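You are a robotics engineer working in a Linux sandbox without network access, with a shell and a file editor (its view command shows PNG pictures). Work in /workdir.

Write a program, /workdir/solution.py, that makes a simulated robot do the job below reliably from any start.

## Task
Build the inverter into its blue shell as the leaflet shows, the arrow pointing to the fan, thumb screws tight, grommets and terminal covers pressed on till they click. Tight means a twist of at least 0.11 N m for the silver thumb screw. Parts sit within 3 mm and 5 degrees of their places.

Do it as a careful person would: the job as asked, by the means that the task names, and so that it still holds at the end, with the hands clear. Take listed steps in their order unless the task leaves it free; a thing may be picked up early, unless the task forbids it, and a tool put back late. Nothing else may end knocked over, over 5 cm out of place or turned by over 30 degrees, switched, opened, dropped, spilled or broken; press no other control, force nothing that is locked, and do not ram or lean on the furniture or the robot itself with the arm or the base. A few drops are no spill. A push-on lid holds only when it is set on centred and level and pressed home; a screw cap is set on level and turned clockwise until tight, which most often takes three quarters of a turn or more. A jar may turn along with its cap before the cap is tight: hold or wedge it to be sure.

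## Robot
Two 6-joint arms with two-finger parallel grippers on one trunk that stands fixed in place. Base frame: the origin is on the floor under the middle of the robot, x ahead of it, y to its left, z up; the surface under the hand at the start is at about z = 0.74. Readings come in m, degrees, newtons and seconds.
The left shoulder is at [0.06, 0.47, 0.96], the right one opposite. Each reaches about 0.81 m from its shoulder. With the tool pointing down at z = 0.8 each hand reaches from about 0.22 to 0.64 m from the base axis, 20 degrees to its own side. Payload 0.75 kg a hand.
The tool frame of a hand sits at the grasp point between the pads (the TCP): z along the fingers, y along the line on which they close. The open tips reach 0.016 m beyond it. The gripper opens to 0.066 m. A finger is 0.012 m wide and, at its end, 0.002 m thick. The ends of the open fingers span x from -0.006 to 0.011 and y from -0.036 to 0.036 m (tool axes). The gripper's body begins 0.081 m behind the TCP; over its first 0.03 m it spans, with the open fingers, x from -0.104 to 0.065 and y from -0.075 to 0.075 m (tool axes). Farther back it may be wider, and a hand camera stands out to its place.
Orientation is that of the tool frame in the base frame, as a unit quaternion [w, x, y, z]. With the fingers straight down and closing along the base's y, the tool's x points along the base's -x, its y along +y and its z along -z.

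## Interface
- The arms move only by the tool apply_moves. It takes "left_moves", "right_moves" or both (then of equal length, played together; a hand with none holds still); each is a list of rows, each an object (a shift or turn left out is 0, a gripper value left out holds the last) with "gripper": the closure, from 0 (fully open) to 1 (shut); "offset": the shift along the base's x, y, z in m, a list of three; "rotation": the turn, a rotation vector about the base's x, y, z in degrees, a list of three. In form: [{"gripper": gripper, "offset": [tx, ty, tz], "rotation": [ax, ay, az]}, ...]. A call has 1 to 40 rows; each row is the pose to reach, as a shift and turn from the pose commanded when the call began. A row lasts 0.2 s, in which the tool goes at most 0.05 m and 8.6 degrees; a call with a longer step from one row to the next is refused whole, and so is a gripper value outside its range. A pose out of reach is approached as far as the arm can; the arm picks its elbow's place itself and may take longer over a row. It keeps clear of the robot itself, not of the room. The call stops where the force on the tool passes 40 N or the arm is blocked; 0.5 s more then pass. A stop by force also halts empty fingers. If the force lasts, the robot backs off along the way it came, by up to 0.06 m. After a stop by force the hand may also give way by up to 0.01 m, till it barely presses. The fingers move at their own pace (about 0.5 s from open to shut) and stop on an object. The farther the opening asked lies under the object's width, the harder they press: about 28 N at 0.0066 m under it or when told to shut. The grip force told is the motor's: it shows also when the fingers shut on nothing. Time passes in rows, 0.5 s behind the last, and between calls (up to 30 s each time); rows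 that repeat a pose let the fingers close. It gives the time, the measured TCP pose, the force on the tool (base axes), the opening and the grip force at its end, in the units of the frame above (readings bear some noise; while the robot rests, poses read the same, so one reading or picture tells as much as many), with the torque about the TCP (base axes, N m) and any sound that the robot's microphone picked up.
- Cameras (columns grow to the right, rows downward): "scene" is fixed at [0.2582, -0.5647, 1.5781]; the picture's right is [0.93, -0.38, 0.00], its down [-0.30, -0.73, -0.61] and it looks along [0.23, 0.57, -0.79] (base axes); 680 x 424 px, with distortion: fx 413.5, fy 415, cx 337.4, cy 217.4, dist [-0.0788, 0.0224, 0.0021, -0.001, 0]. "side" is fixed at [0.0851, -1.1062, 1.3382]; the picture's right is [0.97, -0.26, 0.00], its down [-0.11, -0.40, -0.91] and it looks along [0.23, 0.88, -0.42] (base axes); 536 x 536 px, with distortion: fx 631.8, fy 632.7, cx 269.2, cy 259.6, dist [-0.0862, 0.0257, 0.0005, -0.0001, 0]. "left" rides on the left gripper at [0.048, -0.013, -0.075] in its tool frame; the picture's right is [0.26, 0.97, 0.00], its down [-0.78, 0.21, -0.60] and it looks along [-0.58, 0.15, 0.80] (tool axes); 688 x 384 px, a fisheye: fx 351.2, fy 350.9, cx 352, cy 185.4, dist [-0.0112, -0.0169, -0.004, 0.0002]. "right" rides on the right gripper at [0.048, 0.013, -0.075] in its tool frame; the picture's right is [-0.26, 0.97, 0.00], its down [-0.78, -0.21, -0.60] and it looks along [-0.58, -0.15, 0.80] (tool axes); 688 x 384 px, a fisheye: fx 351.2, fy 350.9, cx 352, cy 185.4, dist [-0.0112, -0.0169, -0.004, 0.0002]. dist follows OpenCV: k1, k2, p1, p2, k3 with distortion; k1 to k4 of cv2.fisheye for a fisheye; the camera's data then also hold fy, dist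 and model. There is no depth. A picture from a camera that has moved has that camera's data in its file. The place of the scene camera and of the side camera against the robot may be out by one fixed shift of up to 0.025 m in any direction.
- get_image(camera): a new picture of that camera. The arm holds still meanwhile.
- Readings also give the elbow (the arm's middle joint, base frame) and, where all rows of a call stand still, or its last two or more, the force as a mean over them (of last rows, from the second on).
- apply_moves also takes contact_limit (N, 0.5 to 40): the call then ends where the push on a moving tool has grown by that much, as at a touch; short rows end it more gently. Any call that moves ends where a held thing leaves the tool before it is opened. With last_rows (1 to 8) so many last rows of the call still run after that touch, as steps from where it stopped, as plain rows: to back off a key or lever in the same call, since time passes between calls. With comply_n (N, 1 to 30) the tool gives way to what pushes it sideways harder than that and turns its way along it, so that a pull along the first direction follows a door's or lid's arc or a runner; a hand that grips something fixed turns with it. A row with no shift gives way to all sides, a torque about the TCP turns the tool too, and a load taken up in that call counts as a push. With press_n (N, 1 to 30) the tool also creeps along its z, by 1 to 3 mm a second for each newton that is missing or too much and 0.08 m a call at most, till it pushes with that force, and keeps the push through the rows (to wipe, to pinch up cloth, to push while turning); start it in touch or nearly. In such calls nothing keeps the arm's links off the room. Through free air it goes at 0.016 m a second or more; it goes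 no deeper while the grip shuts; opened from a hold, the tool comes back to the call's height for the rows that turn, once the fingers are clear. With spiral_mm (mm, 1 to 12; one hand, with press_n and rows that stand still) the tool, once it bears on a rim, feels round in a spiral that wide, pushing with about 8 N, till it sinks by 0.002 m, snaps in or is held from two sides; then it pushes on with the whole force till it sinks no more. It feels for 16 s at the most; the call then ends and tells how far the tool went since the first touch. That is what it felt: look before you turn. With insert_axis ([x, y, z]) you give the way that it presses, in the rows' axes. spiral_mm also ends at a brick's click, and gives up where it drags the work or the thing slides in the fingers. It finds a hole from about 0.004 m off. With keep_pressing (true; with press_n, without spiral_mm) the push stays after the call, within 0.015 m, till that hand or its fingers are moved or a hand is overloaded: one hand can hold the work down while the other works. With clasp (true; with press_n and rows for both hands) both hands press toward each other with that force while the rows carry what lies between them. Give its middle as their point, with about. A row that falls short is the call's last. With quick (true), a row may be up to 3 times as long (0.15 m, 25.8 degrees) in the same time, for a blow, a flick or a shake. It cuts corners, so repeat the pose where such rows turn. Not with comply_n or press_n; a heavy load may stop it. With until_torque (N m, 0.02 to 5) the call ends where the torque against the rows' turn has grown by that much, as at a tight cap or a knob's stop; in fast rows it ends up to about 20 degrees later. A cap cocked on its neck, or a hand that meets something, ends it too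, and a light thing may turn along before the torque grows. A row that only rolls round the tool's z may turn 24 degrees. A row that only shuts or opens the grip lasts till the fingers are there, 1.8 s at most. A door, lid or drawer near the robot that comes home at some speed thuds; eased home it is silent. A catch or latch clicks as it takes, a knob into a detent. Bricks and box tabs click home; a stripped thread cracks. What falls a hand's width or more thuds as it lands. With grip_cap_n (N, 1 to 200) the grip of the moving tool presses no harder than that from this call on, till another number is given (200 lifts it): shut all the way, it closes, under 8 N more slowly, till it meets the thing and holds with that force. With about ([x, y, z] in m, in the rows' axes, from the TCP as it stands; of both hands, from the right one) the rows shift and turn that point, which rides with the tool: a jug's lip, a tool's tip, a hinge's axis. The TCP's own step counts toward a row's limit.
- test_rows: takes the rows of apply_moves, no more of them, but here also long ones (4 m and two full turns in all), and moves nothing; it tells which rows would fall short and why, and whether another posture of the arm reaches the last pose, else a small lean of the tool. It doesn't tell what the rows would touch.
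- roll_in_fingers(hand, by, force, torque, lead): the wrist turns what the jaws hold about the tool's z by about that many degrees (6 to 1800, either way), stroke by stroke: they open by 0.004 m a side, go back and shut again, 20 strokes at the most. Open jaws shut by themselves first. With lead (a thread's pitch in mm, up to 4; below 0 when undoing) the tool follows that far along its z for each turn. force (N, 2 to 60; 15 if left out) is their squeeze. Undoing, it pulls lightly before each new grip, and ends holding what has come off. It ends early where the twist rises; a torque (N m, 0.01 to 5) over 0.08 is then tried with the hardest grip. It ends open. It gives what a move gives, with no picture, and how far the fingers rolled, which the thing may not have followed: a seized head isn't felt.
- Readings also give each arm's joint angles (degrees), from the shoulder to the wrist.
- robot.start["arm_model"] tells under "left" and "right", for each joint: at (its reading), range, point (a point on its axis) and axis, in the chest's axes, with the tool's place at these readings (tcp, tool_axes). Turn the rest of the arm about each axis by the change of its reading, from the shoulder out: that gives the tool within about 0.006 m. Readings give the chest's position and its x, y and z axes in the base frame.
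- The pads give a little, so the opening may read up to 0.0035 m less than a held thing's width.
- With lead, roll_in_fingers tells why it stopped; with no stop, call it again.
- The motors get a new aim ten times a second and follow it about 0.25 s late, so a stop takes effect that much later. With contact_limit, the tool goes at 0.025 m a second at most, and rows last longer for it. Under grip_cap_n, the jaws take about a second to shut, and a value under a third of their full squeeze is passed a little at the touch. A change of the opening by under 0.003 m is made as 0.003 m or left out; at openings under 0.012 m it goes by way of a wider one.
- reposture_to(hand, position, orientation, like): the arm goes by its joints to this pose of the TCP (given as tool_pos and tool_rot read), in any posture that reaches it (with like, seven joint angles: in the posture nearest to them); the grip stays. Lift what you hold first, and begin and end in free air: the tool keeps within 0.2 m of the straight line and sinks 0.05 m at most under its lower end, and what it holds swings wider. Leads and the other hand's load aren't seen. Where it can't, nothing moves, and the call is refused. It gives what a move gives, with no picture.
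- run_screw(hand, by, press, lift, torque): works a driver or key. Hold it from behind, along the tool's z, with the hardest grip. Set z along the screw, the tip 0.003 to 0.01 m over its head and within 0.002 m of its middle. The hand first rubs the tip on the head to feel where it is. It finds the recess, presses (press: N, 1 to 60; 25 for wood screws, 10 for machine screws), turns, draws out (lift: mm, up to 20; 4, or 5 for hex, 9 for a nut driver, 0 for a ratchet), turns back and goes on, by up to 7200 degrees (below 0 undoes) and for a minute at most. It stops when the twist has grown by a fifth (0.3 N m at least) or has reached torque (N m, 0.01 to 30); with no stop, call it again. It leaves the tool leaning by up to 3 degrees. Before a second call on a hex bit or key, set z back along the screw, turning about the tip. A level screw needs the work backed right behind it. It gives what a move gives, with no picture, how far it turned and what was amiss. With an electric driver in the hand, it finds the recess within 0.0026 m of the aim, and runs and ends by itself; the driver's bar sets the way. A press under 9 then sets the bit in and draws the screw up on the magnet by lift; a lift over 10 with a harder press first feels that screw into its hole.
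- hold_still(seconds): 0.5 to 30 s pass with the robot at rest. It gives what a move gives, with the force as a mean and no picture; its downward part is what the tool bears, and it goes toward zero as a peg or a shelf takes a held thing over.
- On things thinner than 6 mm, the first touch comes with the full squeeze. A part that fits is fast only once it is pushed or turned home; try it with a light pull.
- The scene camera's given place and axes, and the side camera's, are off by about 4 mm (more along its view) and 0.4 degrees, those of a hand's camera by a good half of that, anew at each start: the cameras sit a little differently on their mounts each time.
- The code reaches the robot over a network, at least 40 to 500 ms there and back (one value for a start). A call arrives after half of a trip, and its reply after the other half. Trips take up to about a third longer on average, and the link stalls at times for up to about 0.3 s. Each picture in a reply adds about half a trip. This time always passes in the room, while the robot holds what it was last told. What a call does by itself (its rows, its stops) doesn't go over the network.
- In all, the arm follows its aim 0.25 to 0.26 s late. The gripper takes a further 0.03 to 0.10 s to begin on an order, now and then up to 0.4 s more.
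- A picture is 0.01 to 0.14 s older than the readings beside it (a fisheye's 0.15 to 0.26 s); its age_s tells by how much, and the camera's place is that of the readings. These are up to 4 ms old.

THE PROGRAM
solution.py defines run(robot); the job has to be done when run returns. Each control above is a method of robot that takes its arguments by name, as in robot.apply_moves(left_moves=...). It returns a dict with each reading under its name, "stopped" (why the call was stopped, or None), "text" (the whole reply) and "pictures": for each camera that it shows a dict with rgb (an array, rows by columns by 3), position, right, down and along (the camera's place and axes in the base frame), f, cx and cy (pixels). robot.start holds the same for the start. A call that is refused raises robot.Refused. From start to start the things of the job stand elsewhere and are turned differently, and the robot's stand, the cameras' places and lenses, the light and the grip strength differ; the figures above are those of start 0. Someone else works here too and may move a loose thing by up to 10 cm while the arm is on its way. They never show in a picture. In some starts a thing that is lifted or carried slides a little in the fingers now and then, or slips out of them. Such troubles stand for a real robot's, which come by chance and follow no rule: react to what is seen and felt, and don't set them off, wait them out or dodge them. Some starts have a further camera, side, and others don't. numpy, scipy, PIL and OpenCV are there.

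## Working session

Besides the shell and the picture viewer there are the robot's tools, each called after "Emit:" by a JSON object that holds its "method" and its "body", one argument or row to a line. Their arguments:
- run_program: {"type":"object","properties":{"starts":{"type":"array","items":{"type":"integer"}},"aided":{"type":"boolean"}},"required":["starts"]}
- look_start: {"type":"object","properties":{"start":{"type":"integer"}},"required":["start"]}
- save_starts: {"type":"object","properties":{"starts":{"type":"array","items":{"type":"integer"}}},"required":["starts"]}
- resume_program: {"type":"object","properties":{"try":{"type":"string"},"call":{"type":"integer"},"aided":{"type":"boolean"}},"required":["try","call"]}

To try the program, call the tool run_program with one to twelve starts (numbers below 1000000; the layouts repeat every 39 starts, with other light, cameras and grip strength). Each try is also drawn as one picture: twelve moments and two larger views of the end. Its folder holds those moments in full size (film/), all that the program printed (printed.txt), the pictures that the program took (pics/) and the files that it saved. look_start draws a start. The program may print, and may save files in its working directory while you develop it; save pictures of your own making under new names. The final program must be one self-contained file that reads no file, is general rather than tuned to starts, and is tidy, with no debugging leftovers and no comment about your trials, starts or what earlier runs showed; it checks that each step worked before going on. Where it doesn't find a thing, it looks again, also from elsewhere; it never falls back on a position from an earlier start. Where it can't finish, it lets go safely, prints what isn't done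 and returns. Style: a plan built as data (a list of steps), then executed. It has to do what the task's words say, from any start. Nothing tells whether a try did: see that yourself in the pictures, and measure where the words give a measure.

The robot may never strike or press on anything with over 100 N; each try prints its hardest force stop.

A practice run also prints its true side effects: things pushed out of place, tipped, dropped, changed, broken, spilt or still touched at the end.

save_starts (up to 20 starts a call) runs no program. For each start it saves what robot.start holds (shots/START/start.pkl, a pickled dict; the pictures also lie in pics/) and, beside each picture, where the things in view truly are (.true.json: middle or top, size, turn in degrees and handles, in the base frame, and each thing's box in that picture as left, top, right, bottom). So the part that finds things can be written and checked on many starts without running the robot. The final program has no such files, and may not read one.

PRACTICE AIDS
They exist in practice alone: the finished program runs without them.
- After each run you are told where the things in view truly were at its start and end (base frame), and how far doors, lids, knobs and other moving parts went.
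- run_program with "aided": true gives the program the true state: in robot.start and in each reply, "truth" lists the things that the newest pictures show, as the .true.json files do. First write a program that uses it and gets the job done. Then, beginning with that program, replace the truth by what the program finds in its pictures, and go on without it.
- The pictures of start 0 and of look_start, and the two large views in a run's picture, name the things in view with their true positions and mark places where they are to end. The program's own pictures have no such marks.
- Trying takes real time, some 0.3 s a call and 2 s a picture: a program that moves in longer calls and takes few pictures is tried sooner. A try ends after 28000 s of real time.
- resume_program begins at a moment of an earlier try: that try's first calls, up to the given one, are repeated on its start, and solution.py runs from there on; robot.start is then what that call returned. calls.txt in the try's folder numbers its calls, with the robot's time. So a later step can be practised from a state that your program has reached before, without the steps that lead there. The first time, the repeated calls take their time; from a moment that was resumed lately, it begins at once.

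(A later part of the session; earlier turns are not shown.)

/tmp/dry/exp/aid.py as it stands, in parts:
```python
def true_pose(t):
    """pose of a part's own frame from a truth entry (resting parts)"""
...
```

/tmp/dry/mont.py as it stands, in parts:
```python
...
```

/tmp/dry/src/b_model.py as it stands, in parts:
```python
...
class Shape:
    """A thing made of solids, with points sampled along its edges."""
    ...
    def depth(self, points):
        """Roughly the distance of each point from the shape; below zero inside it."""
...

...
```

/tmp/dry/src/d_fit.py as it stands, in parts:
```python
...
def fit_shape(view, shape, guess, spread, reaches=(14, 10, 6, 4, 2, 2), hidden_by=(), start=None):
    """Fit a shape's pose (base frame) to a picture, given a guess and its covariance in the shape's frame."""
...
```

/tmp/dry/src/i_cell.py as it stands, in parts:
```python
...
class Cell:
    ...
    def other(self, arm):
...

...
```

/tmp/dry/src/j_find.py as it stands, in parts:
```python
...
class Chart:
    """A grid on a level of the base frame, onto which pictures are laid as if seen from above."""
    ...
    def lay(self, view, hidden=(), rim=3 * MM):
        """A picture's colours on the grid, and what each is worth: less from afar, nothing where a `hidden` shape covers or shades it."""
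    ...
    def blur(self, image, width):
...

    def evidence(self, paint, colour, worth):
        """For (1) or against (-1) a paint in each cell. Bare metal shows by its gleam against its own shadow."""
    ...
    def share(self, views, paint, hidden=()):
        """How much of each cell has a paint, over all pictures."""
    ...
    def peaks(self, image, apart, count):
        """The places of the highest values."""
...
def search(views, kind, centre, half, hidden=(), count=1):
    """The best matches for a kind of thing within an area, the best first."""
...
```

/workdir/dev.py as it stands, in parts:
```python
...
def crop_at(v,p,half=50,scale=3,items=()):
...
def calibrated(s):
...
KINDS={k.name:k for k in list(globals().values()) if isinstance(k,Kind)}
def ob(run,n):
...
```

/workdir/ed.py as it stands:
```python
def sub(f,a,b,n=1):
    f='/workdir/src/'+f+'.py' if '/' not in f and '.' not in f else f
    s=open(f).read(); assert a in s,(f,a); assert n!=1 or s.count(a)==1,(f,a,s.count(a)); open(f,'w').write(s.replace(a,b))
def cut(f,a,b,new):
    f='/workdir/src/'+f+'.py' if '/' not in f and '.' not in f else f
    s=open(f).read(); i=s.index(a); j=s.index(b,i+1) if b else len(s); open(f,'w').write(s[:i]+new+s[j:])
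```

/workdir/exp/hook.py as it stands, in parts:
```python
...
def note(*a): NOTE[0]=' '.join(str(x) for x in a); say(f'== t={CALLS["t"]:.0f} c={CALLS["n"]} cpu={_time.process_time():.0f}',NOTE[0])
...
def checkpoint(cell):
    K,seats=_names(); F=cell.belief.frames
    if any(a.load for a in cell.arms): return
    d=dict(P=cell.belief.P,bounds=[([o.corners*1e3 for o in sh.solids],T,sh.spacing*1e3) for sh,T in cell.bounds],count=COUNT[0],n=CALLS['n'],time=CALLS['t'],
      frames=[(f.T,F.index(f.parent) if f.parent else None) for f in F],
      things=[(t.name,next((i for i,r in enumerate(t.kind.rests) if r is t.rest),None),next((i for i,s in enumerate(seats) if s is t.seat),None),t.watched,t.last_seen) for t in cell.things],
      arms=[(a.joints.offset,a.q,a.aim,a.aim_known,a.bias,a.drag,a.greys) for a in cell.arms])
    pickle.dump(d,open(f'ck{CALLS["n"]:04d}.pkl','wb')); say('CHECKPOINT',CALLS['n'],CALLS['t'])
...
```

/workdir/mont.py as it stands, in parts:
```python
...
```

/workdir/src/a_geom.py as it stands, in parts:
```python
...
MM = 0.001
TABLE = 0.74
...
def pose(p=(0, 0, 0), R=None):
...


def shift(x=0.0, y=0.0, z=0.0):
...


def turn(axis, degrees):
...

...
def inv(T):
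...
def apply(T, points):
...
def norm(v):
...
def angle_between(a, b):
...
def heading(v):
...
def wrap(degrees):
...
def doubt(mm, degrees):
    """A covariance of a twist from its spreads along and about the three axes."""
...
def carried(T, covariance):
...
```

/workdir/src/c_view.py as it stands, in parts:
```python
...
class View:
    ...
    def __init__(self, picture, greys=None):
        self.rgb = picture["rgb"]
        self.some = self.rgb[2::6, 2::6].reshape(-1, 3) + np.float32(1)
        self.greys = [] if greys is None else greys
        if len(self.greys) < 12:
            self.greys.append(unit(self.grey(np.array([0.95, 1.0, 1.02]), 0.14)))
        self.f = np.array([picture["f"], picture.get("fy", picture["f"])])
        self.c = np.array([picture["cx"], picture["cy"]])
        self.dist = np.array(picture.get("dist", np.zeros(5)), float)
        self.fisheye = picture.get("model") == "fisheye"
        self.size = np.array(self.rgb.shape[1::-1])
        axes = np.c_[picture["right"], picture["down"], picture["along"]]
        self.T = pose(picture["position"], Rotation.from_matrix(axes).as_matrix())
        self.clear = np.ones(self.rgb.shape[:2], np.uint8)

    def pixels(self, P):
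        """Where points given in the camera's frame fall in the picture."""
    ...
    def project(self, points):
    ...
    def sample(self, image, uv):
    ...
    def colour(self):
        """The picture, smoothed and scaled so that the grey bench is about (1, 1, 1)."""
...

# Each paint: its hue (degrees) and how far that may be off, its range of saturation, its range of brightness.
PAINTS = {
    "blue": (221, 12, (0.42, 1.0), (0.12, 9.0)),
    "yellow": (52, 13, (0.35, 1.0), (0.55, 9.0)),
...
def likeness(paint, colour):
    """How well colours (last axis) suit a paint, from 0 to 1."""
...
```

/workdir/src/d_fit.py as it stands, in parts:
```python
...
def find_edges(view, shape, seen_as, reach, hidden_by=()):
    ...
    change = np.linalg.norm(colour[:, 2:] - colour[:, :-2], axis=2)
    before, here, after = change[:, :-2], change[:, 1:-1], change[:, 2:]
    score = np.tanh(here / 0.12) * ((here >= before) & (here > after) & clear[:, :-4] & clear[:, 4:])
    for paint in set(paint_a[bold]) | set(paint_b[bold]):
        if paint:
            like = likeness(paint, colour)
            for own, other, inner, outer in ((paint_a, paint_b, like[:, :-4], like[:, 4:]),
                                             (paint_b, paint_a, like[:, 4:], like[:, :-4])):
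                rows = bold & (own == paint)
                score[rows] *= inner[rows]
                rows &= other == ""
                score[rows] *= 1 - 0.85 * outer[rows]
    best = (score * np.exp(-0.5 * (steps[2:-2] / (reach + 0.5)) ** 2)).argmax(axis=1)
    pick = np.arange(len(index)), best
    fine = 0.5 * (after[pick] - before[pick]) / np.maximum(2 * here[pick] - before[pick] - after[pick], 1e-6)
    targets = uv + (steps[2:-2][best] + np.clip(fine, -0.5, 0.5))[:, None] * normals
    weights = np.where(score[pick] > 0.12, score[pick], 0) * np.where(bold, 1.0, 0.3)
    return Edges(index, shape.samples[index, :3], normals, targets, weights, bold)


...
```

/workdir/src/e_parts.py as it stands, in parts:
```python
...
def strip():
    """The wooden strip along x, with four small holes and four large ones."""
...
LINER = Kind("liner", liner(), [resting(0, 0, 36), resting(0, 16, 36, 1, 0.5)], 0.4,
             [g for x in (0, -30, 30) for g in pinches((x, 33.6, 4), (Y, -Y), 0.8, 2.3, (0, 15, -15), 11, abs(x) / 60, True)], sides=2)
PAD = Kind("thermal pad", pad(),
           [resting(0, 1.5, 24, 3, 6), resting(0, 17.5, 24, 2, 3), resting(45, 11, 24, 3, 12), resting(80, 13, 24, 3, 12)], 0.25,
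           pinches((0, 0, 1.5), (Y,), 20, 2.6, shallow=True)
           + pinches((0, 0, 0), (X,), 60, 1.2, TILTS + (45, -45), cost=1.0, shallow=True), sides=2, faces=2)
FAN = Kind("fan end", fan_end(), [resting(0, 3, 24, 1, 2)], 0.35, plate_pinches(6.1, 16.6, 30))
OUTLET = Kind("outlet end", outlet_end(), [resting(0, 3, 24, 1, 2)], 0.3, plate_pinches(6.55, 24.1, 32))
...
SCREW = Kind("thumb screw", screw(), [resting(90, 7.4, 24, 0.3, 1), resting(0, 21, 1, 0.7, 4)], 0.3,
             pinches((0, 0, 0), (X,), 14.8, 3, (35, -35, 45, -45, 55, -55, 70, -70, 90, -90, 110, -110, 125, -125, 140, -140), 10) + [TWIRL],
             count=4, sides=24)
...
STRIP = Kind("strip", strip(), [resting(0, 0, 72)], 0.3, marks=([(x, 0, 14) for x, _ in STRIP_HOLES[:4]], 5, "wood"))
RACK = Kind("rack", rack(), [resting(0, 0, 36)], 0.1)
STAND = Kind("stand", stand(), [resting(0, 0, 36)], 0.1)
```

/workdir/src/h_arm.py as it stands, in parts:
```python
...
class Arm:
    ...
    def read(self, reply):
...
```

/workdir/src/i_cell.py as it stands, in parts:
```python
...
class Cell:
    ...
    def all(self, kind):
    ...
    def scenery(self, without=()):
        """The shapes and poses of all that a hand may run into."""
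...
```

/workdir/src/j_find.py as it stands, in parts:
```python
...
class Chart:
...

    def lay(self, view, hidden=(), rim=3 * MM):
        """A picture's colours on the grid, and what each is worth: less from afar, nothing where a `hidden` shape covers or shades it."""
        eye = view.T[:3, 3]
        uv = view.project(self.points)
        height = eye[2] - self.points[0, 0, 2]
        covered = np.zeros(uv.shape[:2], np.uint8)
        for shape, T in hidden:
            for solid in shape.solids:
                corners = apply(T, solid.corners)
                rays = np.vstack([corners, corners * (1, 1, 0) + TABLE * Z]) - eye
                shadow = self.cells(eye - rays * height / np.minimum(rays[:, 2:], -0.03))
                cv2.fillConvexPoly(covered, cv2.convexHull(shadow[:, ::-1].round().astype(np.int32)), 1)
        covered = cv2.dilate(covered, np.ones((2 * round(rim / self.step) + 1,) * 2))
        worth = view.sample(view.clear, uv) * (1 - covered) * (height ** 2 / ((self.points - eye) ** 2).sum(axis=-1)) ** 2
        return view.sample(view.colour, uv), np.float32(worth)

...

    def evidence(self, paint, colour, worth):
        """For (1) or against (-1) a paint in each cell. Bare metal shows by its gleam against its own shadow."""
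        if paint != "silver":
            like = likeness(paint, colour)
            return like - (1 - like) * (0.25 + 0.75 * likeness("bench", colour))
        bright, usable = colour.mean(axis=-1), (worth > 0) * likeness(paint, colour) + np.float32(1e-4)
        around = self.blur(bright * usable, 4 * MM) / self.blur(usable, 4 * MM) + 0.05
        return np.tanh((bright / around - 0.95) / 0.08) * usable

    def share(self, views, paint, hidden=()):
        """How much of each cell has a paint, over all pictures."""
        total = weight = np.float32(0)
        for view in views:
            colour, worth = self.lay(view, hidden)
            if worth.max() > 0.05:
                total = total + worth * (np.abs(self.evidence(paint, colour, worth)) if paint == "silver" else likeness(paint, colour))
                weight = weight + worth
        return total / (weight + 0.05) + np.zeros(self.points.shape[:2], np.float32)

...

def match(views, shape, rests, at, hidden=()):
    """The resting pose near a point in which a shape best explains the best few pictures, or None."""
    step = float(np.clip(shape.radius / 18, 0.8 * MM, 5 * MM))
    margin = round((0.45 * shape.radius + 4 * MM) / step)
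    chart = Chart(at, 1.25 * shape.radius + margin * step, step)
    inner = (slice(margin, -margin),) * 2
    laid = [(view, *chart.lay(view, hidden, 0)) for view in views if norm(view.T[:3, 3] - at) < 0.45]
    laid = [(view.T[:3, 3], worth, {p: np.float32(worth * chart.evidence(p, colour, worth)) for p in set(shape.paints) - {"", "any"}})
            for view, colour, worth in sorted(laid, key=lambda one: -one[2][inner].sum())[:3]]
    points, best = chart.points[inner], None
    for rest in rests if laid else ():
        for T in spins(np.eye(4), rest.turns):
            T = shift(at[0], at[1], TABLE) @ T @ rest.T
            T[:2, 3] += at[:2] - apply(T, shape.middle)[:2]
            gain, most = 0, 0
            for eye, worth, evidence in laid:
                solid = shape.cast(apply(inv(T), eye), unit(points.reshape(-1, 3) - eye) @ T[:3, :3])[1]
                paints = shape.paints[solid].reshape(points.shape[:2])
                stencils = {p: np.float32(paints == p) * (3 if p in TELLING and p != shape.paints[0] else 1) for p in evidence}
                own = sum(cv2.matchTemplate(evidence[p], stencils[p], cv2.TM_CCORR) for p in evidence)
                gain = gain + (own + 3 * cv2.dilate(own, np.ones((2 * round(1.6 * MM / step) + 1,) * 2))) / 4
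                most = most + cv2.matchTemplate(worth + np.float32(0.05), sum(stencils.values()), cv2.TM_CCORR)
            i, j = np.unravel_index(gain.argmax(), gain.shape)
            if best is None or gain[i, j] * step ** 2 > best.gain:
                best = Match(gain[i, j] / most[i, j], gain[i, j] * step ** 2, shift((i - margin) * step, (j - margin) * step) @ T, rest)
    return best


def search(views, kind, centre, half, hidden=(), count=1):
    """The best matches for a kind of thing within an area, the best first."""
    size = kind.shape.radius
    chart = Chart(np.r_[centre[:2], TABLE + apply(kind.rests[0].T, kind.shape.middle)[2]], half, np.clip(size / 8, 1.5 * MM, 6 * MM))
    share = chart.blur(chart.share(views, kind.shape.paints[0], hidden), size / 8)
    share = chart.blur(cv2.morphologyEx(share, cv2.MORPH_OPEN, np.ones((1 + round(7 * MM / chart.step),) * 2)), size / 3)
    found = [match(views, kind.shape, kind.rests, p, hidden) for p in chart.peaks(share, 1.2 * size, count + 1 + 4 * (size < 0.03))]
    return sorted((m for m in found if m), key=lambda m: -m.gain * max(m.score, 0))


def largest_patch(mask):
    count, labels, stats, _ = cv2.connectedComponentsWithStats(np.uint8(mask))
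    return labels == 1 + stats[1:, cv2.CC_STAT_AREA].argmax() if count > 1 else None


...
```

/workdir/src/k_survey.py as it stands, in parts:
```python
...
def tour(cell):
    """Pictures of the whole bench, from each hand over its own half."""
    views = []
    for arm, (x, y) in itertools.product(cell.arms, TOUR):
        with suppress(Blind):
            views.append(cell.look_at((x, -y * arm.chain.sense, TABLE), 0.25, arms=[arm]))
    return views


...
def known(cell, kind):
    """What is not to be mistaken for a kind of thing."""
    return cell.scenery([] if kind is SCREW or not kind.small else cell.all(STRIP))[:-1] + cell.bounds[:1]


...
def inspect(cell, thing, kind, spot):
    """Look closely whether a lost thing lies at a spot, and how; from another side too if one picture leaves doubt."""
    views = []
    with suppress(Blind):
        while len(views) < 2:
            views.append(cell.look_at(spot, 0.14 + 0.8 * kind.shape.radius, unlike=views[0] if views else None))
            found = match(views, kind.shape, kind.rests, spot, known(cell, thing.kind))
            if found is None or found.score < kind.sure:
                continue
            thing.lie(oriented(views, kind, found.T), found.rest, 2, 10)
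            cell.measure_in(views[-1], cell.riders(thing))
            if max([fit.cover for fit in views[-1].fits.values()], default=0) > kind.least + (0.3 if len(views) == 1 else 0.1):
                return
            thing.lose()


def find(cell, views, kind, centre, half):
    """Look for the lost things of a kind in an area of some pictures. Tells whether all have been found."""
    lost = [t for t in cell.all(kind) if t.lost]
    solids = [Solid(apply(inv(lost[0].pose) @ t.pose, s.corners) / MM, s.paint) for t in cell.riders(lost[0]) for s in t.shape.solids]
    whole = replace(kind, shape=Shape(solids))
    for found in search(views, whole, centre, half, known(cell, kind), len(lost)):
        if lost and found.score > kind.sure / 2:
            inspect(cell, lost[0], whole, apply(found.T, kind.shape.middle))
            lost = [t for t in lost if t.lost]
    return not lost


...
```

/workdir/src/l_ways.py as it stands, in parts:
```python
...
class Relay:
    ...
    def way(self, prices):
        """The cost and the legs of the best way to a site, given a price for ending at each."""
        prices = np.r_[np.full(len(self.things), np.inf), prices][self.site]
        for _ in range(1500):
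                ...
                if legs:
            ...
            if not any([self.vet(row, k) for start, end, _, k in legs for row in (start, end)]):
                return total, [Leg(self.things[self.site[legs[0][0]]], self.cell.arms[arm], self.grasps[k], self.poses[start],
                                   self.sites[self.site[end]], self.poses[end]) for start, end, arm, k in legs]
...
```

View /workdir/v/see.png

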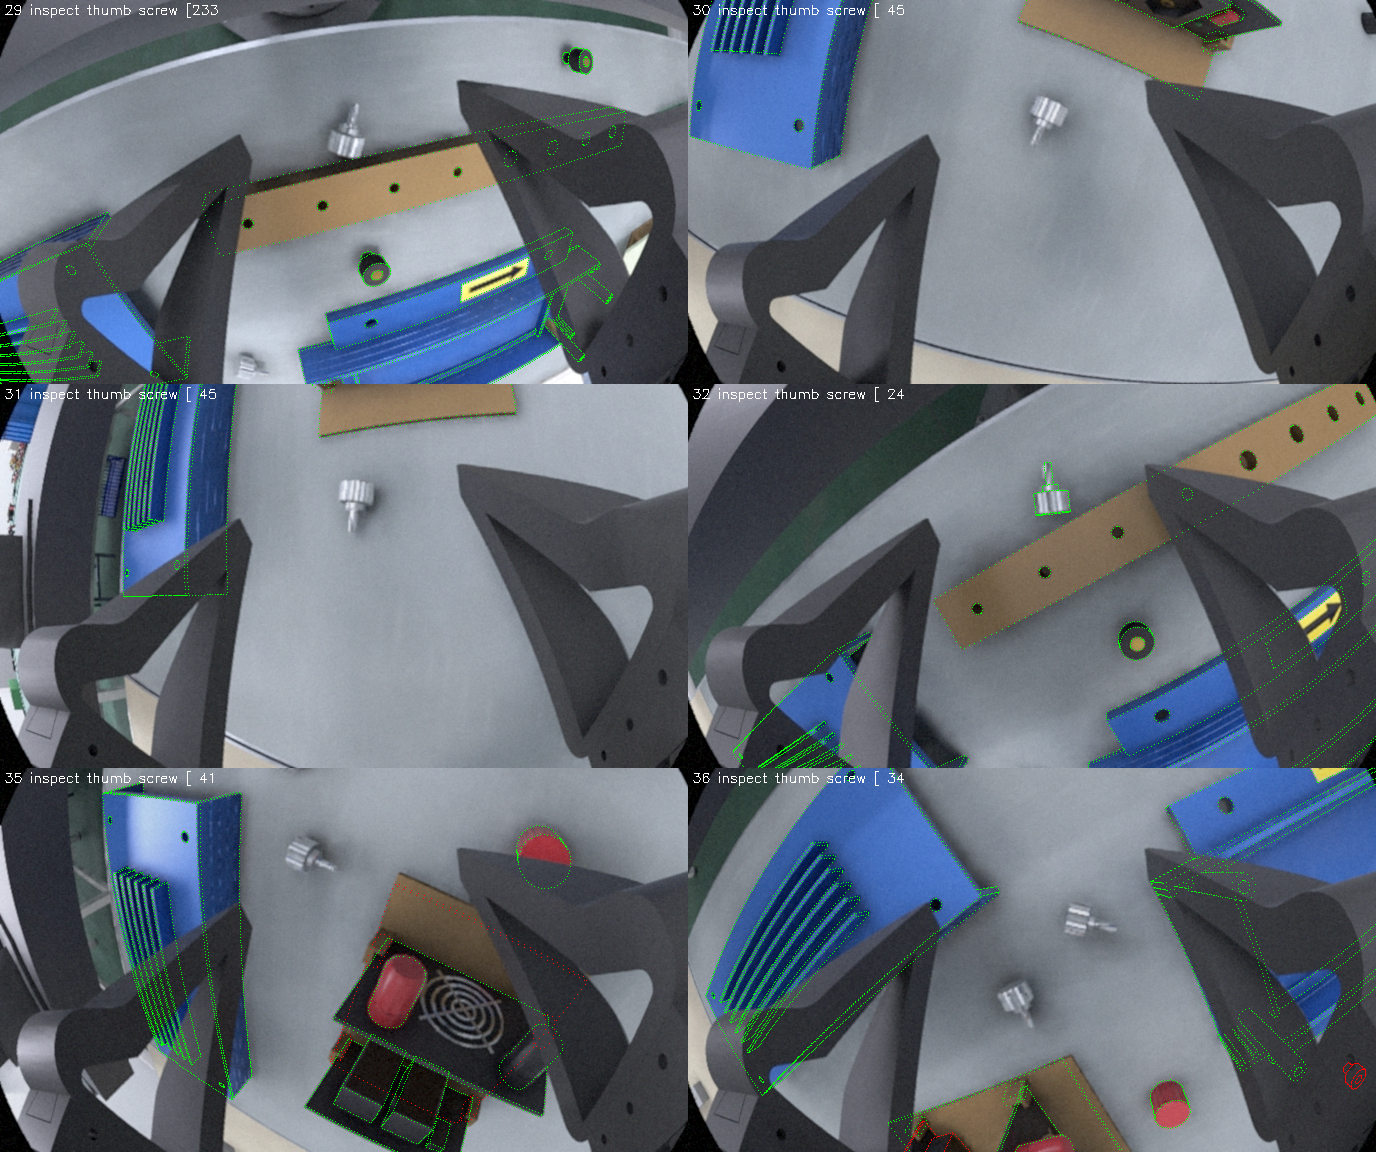

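```bash
cd /workdir; cat > sc1.py <<'EOF'
from dev import *
exec(open('exp/aid.py').read().split('KINDS=')[0])
def busy(v):
    g=np.log(v.rgb.astype(np.float32).mean(axis=2)+8)
    a=cv2.GaussianBlur(g,(0,0),.9); d=np.abs(a-cv2.GaussianBlur(a,(0,0),1.8)); return cv2.GaussianBlur(d,(0,0),1.2)
rows=[]
for s in (0,1,4,7,10,14,16,17,19,29,30,37):
    V,tr,things,B=calibrated(s); row=[]
    for t in [t for t in tr if 'screw' in t['name']][:3]:
        p=np.array(t['centre']); v=max(V,key=lambda v:Chart(p,.015,.002).lay(v)[1].mean()); u,w=np.clip(v.project(p).astype(int),30,v.size-30)
        c=v.rgb[w-30:w+30,u-30:u+30,::-1]; b=busy(v); f=np.clip(b[w-30:w+30,u-30:u+30]/np.median(b)*20,0,255).astype(np.uint8)
        row+= [c,np.dstack([f]*3)]
    rows.append(np.hstack(row))
cv2.imwrite('v/a.png',cv2.resize(np.hstack([np.vstack(rows[:6]),np.vstack(rows[6:])]),None,fx=2,fy=2,interpolation=cv2.INTER_CUBIC))
EOF
python sc1.py
```

```text
(no output)
```

View /workdir/v/a.png

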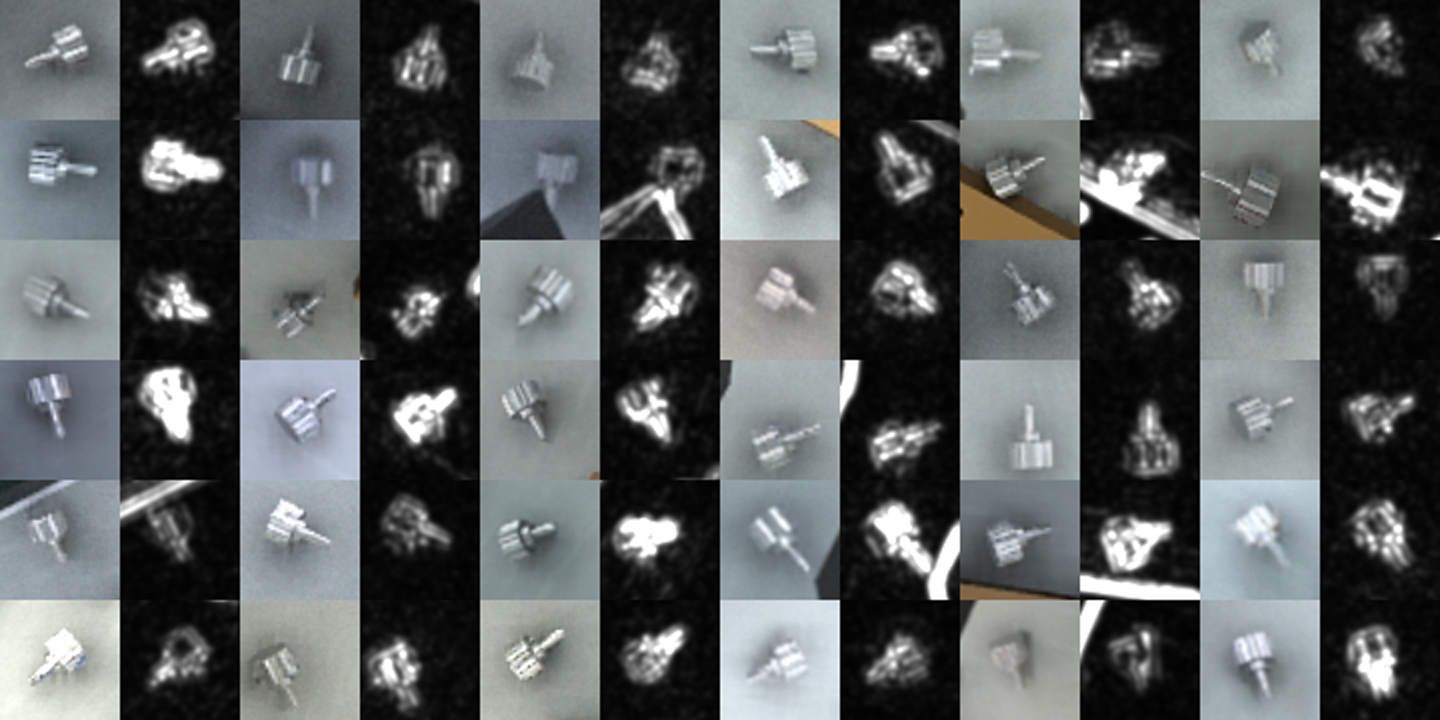

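```bash
cd /workdir; cat > /tmp/e.py <<'EOF'
from ed import *
sub('c_view','''        self.clear = np.ones(self.rgb.shape[:2], np.uint8)
''','''        self.clear, self.paints = np.ones(self.rgb.shape[:2], np.uint8), {}
''')
sub('c_view','''

# Each paint:''','''
    def shows(self, paint):
        """How well each pixel suits a paint. Bare metal differs from the bench only in its fine glints."""
        if paint not in self.paints:
            like = likeness(paint, self.colour)
            if paint == "silver":
                fine = cv2.GaussianBlur(np.log(self.colour.mean(axis=2) + 0.05), (0, 0), 0.6)
                glints = cv2.GaussianBlur(np.abs(fine - cv2.GaussianBlur(fine, (0, 0), 1.6)), (0, 0), 1.2)
                apart = cv2.erode(np.uint8(cv2.GaussianBlur(like, (0, 0), 1.5) > 0.6), np.ones((7, 7)))
                like = cv2.morphologyEx(np.clip(glints / np.median(glints) / 2.5 - 0.8, 0, 1) * apart, cv2.MORPH_CLOSE, np.ones((5, 5)))
            self.paints[paint] = np.uint8(255 * like)
        return self.paints[paint]


# Each paint:''')
cut('j_find','''    def lay(self''','''        eye = view''','''    def lay(self, view, hidden=(), rim=3 * MM):
        """Where the grid falls in a picture, and what each cell is worth: less from afar, nothing where a `hidden` shape covers or shades it."""
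''')
sub('j_find','''        return view.sample(view.colour, uv), np.float32(worth)''','''        return uv, np.float32(worth)''')
cut('j_find','''    def evidence(''','''    def share(''','')
cut('j_find','''            colour, worth = self.lay''','''        return total''','''            uv, worth = self.lay(view, hidden)
            if worth.max() > 0.05:
                total, weight = total + worth * view.sample(view.shows(paint), uv) / 255, weight + worth
''')
sub('j_find','''def match(views''','''def evidence(view, paint, uv):
    """For (1) or against (-1) a paint at some pixels. Bare bench speaks against it most."""
    like, bench = (view.sample(view.shows(p), uv) / np.float32(255) for p in (paint, "bench"))
    return like - (1 - like) * (0.25 + 0.75 * bench)


def match(views''')
sub('j_find','''{p: np.float32(worth * chart.evidence(p, colour, worth)) for p in set(shape.paints) - {"", "any"}})
            for view, colour, worth in''','''{p: worth * evidence(view, p, uv) for p in set(shape.paints) - {"", "any"}})
            for view, uv, worth in''')
sub('j_find','for eye, worth, evidence in laid:','for eye, worth, votes in laid:')
sub('j_find','else 1) for p in evidence}','else 1) for p in votes}')
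sub('j_find','own = sum(cv2.matchTemplate(evidence[p], stencils[p], cv2.TM_CCORR) for p in evidence)','own = sum(cv2.matchTemplate(votes[p], stencils[p], cv2.TM_CCORR) for p in votes)')
sub('k_survey','''    return cell.scenery([] if kind is SCREW or not kind.small else cell.all(STRIP))[:-1] + cell.bounds[:1]''',
'''    under = cell.all(STRIP) if kind.small else cell.all(STAND) if kind in (LINER, PAD) else cell.all(RACK) if kind in (FAN, OUTLET) else []
    return cell.scenery(under)[:-1] + cell.bounds[:1]''')
sub('k_survey','''    """What is not to be mistaken for a kind of thing."""''','''    """What is not to be mistaken for a kind of thing: all that has been found, but for what it may lie on."""''')
EOF
PYTHONPATH=. python /tmp/e.py; cat > sc2.py <<'EOF'
from dev import *
exec(open('exp/aid.py').read().split('KINDS=')[0])
for s in [int(a) for a in sys.argv[1:]] or (0,1,4,7,10,14,16,17,19,29,30,37):
    V,tr,things,B=calibrated(s); t0=time.time()
    hid=[(sh,T) for n,sh,T in things if n not in('thumb screw','strip')]+B
    ms=search(V,SCREW,(.48,0),(.31,.58),hid,4); c=[true_pose(t) for t in tr if 'screw' in t['name']]
    def err(m):
        T=min(c,key=lambda T:norm((T-m.T)[:3,3])); return f'{norm((T-m.T)[:2,3])*1e3:.0f}/{angle_between(T[:3,2],m.T[:3,2]):.0f}'
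    print(s,len(c),' '.join(f'{m.score:.2f}:{err(m)}' for m in ms),f'{time.time()-t0:.0f}s')
EOF
python sc2.py
```

```text
0 4 0.85:4/11 0.79:5/4 0.72:5/15 0.70:7/9 0.66:5/9 0.52:5/96 0.65:3/9 0.58:4/114 0.18:311/36 2s
1 4 0.90:6/1 0.81:3/1 0.88:6/12 0.78:6/10 0.85:5/12 0.74:6/123 0.50:4/1 0.47:111/57 0.41:162/136 2s
4 4 0.85:2/8 0.78:2/2 0.68:3/1 0.62:3/149 0.63:4/11 0.56:4/64 0.49:6/116 0.30:394/17 -0.14:429/90 2s
7 4 0.87:6/7 0.90:6/14 0.87:7/7 0.76:3/121 0.82:4/2 0.72:239/158 0.69:241/7 0.60:236/22 0.21:73/1 2s
10 4 0.87:3/1 0.79:5/1 0.85:4/4 0.72:5/146 0.75:5/11 0.62:3/7 0.60:5/10 0.47:4/157 -0.12:339/173 2s
14 4 0.87:5/6 0.68:4/4 0.74:9/3 0.55:8/4 0.28:487/49 0.19:480/49 0.14:446/49 -0.02:476/169 -0.10:460/26 2s
16 4 0.86:7/2 0.81:5/2 0.82:5/2 0.63:3/4 0.51:6/5 0.45:5/34 0.00:300/13 -0.06:300/103 -0.04:302/118 2s
17 4 0.89:8/11 0.71:9/3 0.70:9/3 0.64:11/121 0.50:12/42 0.45:12/123 0.45:13/12 0.00:496/63 -0.04:491/12 2s
19 4 0.81:6/3 0.69:12/90 0.76:381/6 0.77:5/90 0.74:298/55 0.70:299/155 0.46:563/21 0.45:564/171 0.21:4/6 2s
29 4 0.85:8/90 0.82:6/1 0.76:6/2 0.65:5/9 0.73:262/31 0.71:252/31 0.56:303/31 0.55:318/46 0.54:337/46 2s
30 4 0.85:3/3 0.80:2/5 0.83:2/0 0.65:6/9 0.50:372/130 0.53:418/80 0.46:409/80 0.41:398/80 0.06:374/50 2s
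37 4 0.81:2/10 0.73:3/5 0.67:5/3 0.52:3/7 0.51:6/57 0.54:169/160 0.53:234/65 0.45:2/10 0.28:3/115 2s
```

```bash
cd /workdir; cat > sc3.py <<'EOF'
from dev import *
exec(open('exp/aid.py').read().split('KINDS=')[0])
ims=[]
for s in (7,19,29,30,37,1):
    V,tr,things,B=calibrated(s)
    hid=[(sh,T) for n,sh,T in things if n not in('thumb screw','strip')]+B
    ms=search(V,SCREW,(.48,0),(.31,.58),hid,4); c=[true_pose(t) for t in tr if 'screw' in t['name']]
    for m in [m for m in ms if min(norm((T-m.T)[:2,3]) for T in c)>.02][:3]:
        p=m.T[:3,3]; v=max(V,key=lambda v:Chart(p,.015,.002).lay(v)[1].mean()); u,w=np.clip(v.project(p).astype(int),50,v.size-50)
        a=np.hstack([v.rgb[w-50:w+50,u-50:u+50,::-1],np.dstack([v.shows('silver')[w-50:w+50,u-50:u+50]]*3)]).copy(); cv2.putText(a,f'{s} {p[0]:.2f},{p[1]:.2f} {m.score:.2f}',(2,10),0,.35,(0,255,0)); ims.append(a)
ims+=[ims[0]*0]*(-len(ims)%4); cv2.imwrite('v/a.png',cv2.resize(np.vstack([np.hstack(ims[i:i+4]) for i in range(0,len(ims),4)]),None,fx=1.7,fy=1.7))
EOF
python sc3.py
```

```text
(no output)
```

View /workdir/v/a.png

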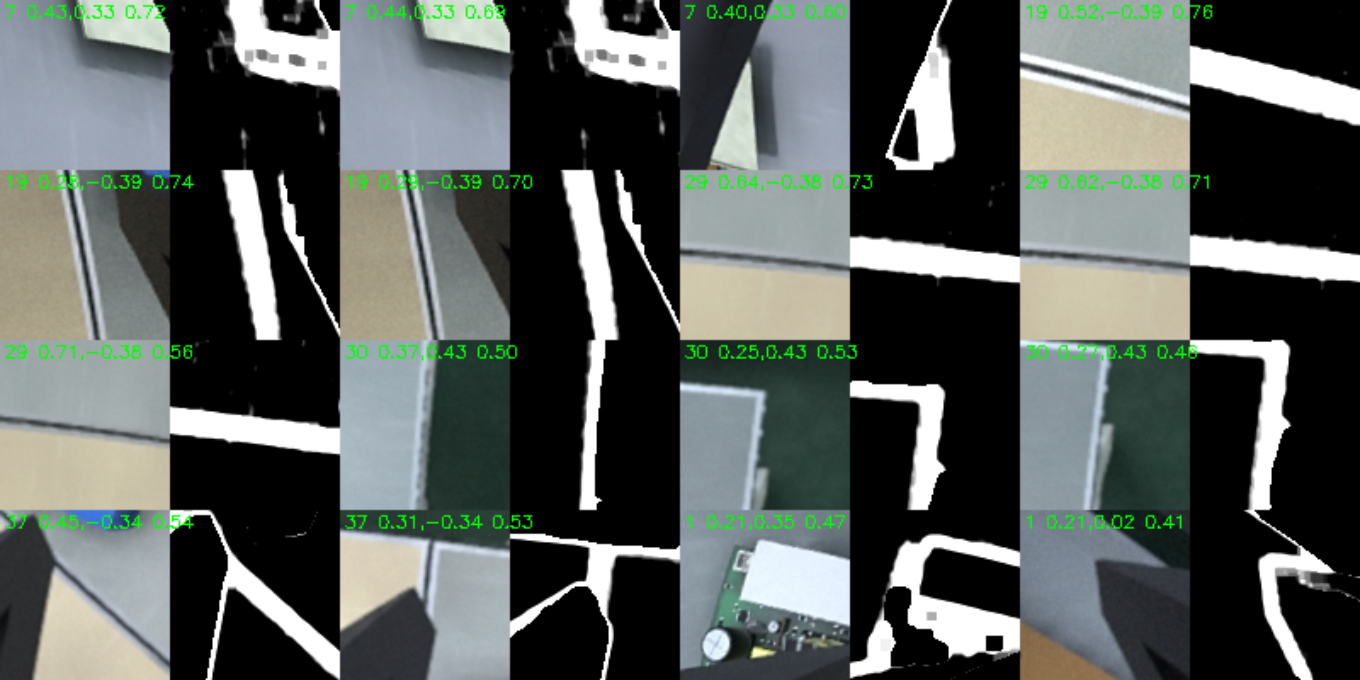

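```bash
cd /workdir; cat > /tmp/e.py <<'EOF'
from ed import *
cut('j_find','def search(','def largest_patch','''def without_lines(image, length):
    """An image less the straight streaks in it that are at least so many cells long."""
    streaks, half = 0, length // 2
    for angle in np.radians(np.arange(0, 180, 12)):
        end = np.round(half * np.array([np.cos(angle), np.sin(angle)])).astype(int)
        line = cv2.line(np.zeros((2 * half + 1,) * 2, np.uint8), (half - end).tolist(), (half + end).tolist(), 1)
        streaks = np.maximum(streaks, cv2.morphologyEx(image, cv2.MORPH_OPEN, line))
    return image - streaks


def search(views, kind, centre, half, hidden=(), count=1):
    """The best matches for a kind of thing within an area, the best first."""
    size, found = kind.shape.radius, []
    chart = Chart(np.r_[centre[:2], TABLE + apply(kind.rests[0].T, kind.shape.middle)[2]], half, np.clip(size / 8, 1.5 * MM, 6 * MM))
    share = chart.blur(chart.share(views, kind.shape.paints[0], hidden), size / 8)
    if kind.small:
        share = without_lines(share, round(3.5 * size / chart.step))
    share = chart.blur(cv2.morphologyEx(share, cv2.MORPH_OPEN, np.ones((1 + round(7 * MM / chart.step),) * 2)), size / 3)
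    matches = [match(views, kind.shape, kind.rests_at(spot, hidden), spot, hidden) for spot in chart.peaks(share, 1.2 * size, count + 1 + 3 * (size < 0.04))]
    for one in sorted(filter(None, matches), key=lambda m: -m.gain * max(m.score, 0)):
        if all(norm((one.T - other.T)[:2, 3]) > 0.9 * size for other in found):
            found.append(one)
    return found


''')
sub('j_find','kind.rests_at(spot, hidden)','kind.rests')
sub('k_survey','''    whole = replace(kind, shape=Shape(solids))
''','''    whole = replace(kind, shape=Shape(solids), rests=kind.rests[:1] if kind is SCREW else kind.rests)
''')
sub('k_survey','''            found = match(views, kind.shape, kind.rests, spot, known(cell, thing.kind))''','''            found = match(views, kind.shape, rests, spot, known(cell, thing.kind))''')
sub('k_survey','''    views = []
    with suppress(Blind):
        while len(views) < 2:''','''    views, strip = [], cell.one(STRIP)
    rests = thing.kind.rests if strip.shape.depth(apply(inv(strip.pose), [spot]))[0] < 0 else kind.rests
    with suppress(Blind):
        while len(views) < 2:''')
EOF
PYTHONPATH=. python /tmp/e.py; sed -i 's/ms=search(V,SCREW,/ms=search(V,replace(SCREW,rests=SCREW.rests[:1]),/' sc2.py; python sc2.py
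cat > sc4.py <<'EOF'
from dev import *
exec(open('exp/aid.py').read().split('KINDS=')[0])
for run in ('028_start9','028_start3'):
  for n in range(19,60):
    v=ob(run,n)
    if 'inspect thumb' not in v.note: continue
    spot=np.array([float(x) for x in v.note.split('[')[1].strip(']').split()])*1e-3
    hid=[(KINDS[k].shape,T) for k,T in v.things if T[2,3]>0 and k not in('thumb screw','strip')]+v.bounds
    c=[true_pose(t) for t in v.truth if 'screw' in t['name']]; out=[]
    for p in [spot]+[apply(T,SCREW.shape.middle) for T in c if norm(apply(T,SCREW.shape.middle)-spot)>.012 and norm(T[:3,3]-v.T[:3,3])<.2]:
        m=match([v],SCREW.shape,SCREW.rests[:1],p,hid); 
        f=fit_shape(v,SCREW.shape,m.T,carried(pose(R=m.T[:3,:3].T),doubt([2,2,1],[1,1,10]))+doubt(.1,.1),(6,4,2,2))
        T=min(c,key=lambda T:norm((T-m.T)[:3,3])) if c else np.eye(4); out.append(f'{m.score:.2f}:{norm((T-m.T)[:2,3])*1e3:.0f}/{angle_between(T[:3,2],m.T[:3,2]):.0f} fit {f.cover:.2f}:{angle_between(T[:3,2],f.T[:3,2]):.0f}')
    print(run,n,' | '.join(out))
EOF
python sc4.py
```

```text
0 4 0.85:4/11 0.72:5/15 0.70:7/9 0.65:3/9 2s
1 4 0.90:6/1 0.88:6/12 0.78:6/10 0.50:4/1 0.47:111/57 2s
4 4 0.85:2/8 0.78:2/2 0.68:3/1 0.63:4/11 2s
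7 4 0.87:6/7 0.90:6/14 0.87:7/7 0.82:4/2 0.21:73/1 2s
10 4 0.87:3/1 0.85:4/4 0.62:3/7 0.60:5/10 2s
14 4 0.87:5/6 0.68:4/4 0.74:9/3 0.55:8/4 -0.02:476/169 2s
16 4 0.86:7/2 0.77:5/13 0.63:3/4 0.51:6/5 2s
17 4 0.89:8/11 0.71:9/3 0.64:11/121 0.50:12/42 2s
19 4 0.81:6/3 0.78:6/1 0.70:5/5 0.46:565/171 0.21:4/6 1s
29 4 0.86:8/14 0.82:6/1 0.76:6/2 0.65:5/9 2s
30 4 0.85:3/3 0.80:2/5 0.83:2/0 0.69:5/9 2s
37 4 0.81:2/10 0.67:5/3 0.52:3/7 0.53:234/65 0.45:2/10 2s
028_start9 28 0.80:6/7 fit 0.57:1
028_start9 29 0.82:5/8 fit 0.62:1
028_start9 30 0.92:6/11 fit 0.63:2
028_start9 31 0.83:8/11 fit 0.38:8
028_start9 32 0.75:6/7 fit 0.35:5 | 0.74:5/7 fit 0.39:2
028_start9 33 0.78:4/8 fit 0.61:2 | 0.77:5/7 fit 0.54:1
028_start9 34 -0.83:50/177 fit 0.00:177 | 0.00:4/152 fit 0.00:152 | 0.66:6/3 fit 0.56:1
028_start9 35 -0.15:15/18 fit 0.06:18 | 0.01:8/133 fit 0.00:133 | 0.35:7/12 fit 0.27:11
028_start9 36 0.38:5/133 fit 0.14:131 | 0.77:6/2 fit 0.40:0 | 0.86:7/3 fit 0.71:0
028_start9 37 -0.41:40/13 fit 0.02:14 | -0.25:11/118 fit 0.05:118 | 0.59:7/48 fit 0.21:47
028_start9 38 0.94:6/11 fit 0.33:9
028_start9 39 0.89:5/4 fit 0.50:1
028_start9 40 0.49:6/3 fit 0.73:2 | 0.59:5/2 fit 0.45:1
028_start9 41 0.73:5/2 fit 0.57:0 | 0.00:23/68 fit 0.00:68 | 0.11:13/48 fit 0.00:48
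028_start9 42 0.43:5/2 fit 0.36:1 | 0.77:5/3 fit 0.68:1
028_start3 25 0.76:4/5 fit 0.21:3
028_start3 26 0.75:5/5 fit 0.33:5
028_start3 27 0.87:5/10 fit 0.45:6 | 0.65:2/98 fit 0.28:99
028_start3 28 0.90:2/5 fit 0.56:1 | 0.82:2/8 fit 0.31:6
028_start3 29 0.79:5/5 fit 0.36:2
028_start3 30 0.68:5/5 fit 0.47:1
028_start3 31 0.77:4/7 fit 0.32:5 | 0.00:19/35 fit 0.00:35
028_start3 32 0.49:5/7 fit 0.16:6 | 0.00:1/170 fit 0.00:170
```

```bash
cd /workdir; cat > /tmp/e.py <<'EOF'
from ed import *
sub('d_fit','''                rows &= other == ""
                score[rows] *= 1 - 0.85 * outer[rows]''','''                rows &= other == ""
                score[rows] *= 1 - 0.85 * outer[rows]''')
cut('d_fit','''            like = likeness(paint, colour)''','''                rows = bold''','''            like = likeness(paint, colour)
            sides = [(paint_a, paint_b, like[:, :-4], like[:, 4:]), (paint_b, paint_a, like[:, 4:], like[:, :-4])]
            if paint == "silver":
                beyond = (view.sample(view.shows(paint), line[:, 2:-2] + way * normals[:, None]) / 255 for way in (BEY, -BEY))
                sides = [(*side[:3], AMT * glints) for side, glints in zip(sides, beyond)]
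            for own, other, inner, outer in sides:
''')
EOF
PYTHONPATH=. python /tmp/e.py; cat > sc5.py <<'EOF'
from dev import *
import dev
exec(open('exp/aid.py').read().split('KINDS=')[0])
C=[]
for run,ns in (('028_start9',(28,29,30,31,33,38,39,41)),('028_start3',(25,26,27,28,29,30,31,32))):
  for n in ns:
    v=ob(run,n); spot=np.array([float(x) for x in v.note.split('[')[1].strip(']').split()])*1e-3
    m=match([v],SCREW.shape,SCREW.rests[:1],spot,[]); c=[true_pose(t) for t in v.truth if 'screw' in t['name']]; C.append((v,m,min(c,key=lambda T:norm((T-m.T)[:3,3]))))
for dev.BEY,dev.AMT in ((4,0),(3,1),(4,1),(6,1),(5,.8)):
    out=[]; ims=[]
    for v,m,T in C:
        f=fit_shape(v,SCREW.shape,m.T,carried(pose(R=m.T[:3,:3].T),doubt([2,2,.5],[1,1,10]))+doubt(.1,.1),(6,4,2,2))
        g=fit_shape(v,SCREW.shape,m.T@shift(0,0,.001)@turn(Y,0)@pose(R=m.T[:3,:3].T)@turn(Z,8)@shift(.0015,.001)@pose(R=m.T[:3,:3]),carried(pose(R=m.T[:3,:3].T),doubt([2,2,.5],[1,1,10]))+doubt(.1,.1),(6,4,2,2))
        b=fit_shape(v,SCREW.shape,shift(0.03,.02)@m.T,carried(pose(R=m.T[:3,:3].T),doubt([2,2,.5],[1,1,10]))+doubt(.1,.1),(6,4,2,2))
        r=fit_shape(v,SCREW.shape,m.T@pose(R=m.T[:3,:3].T)@turn(Z,100)@pose(R=m.T[:3,:3]),carried(pose(R=m.T[:3,:3].T),doubt([2,2,.5],[1,1,10]))+doubt(.1,.1),(6,4,2,2))
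        out.append((f.cover,abs(wrap(heading(T[:3,2])-heading(f.T[:3,2]))),norm((f.T-g.T)[:3,3])*1e3,b.cover,r.cover)); ims.append(crop_at(v,apply(f.T,SCREW.shape.middle),36,5,[(SCREW.shape,f.T)]))
    out=np.array(out); print(dev.BEY,dev.AMT,'cover',np.percentile(out[:,0],[0,25,50]),'ang',np.percentile(out[:,1],[50,75,100]),'rep',np.percentile(out[:,2],[50,75,100]),'blank',out[:,3].max().round(2),'turned',np.percentile(out[:,4],[50,100]))
    if dev.BEY==6: cv2.imwrite('v/a.png',np.vstack([np.hstack(ims[i:i+4]) for i in range(0,16,4)])[:1080])
EOF
python sc5.py
```

```text
4 0 cover [0.47 0.58 0.61] ang [ 1.29  3.53 10.2 ] rep [2.7  3.52 4.38] blank 0.59 turned [0.52 0.64]
3 1 cover [0.42 0.49 0.56] ang [ 1.81  7.11 10.29] rep [2.11 2.65 4.09] blank 0.57 turned [0.48 0.58]
4 1 cover [0.39 0.54 0.61] ang [0.95 2.07 7.82] rep [2.15 3.01 3.89] blank 0.57 turned [0.47 0.56]
6 1 cover [0.48 0.59 0.63] ang [0.79 1.36 5.28] rep [2.54 3.15 3.88] blank 0.58 turned [0.47 0.52]
5 0.8 cover [0.49 0.6  0.64] ang [0.82 1.29 5.27] rep [2.24 2.98 3.84] blank 0.57 turned [0.48 0.62]
```

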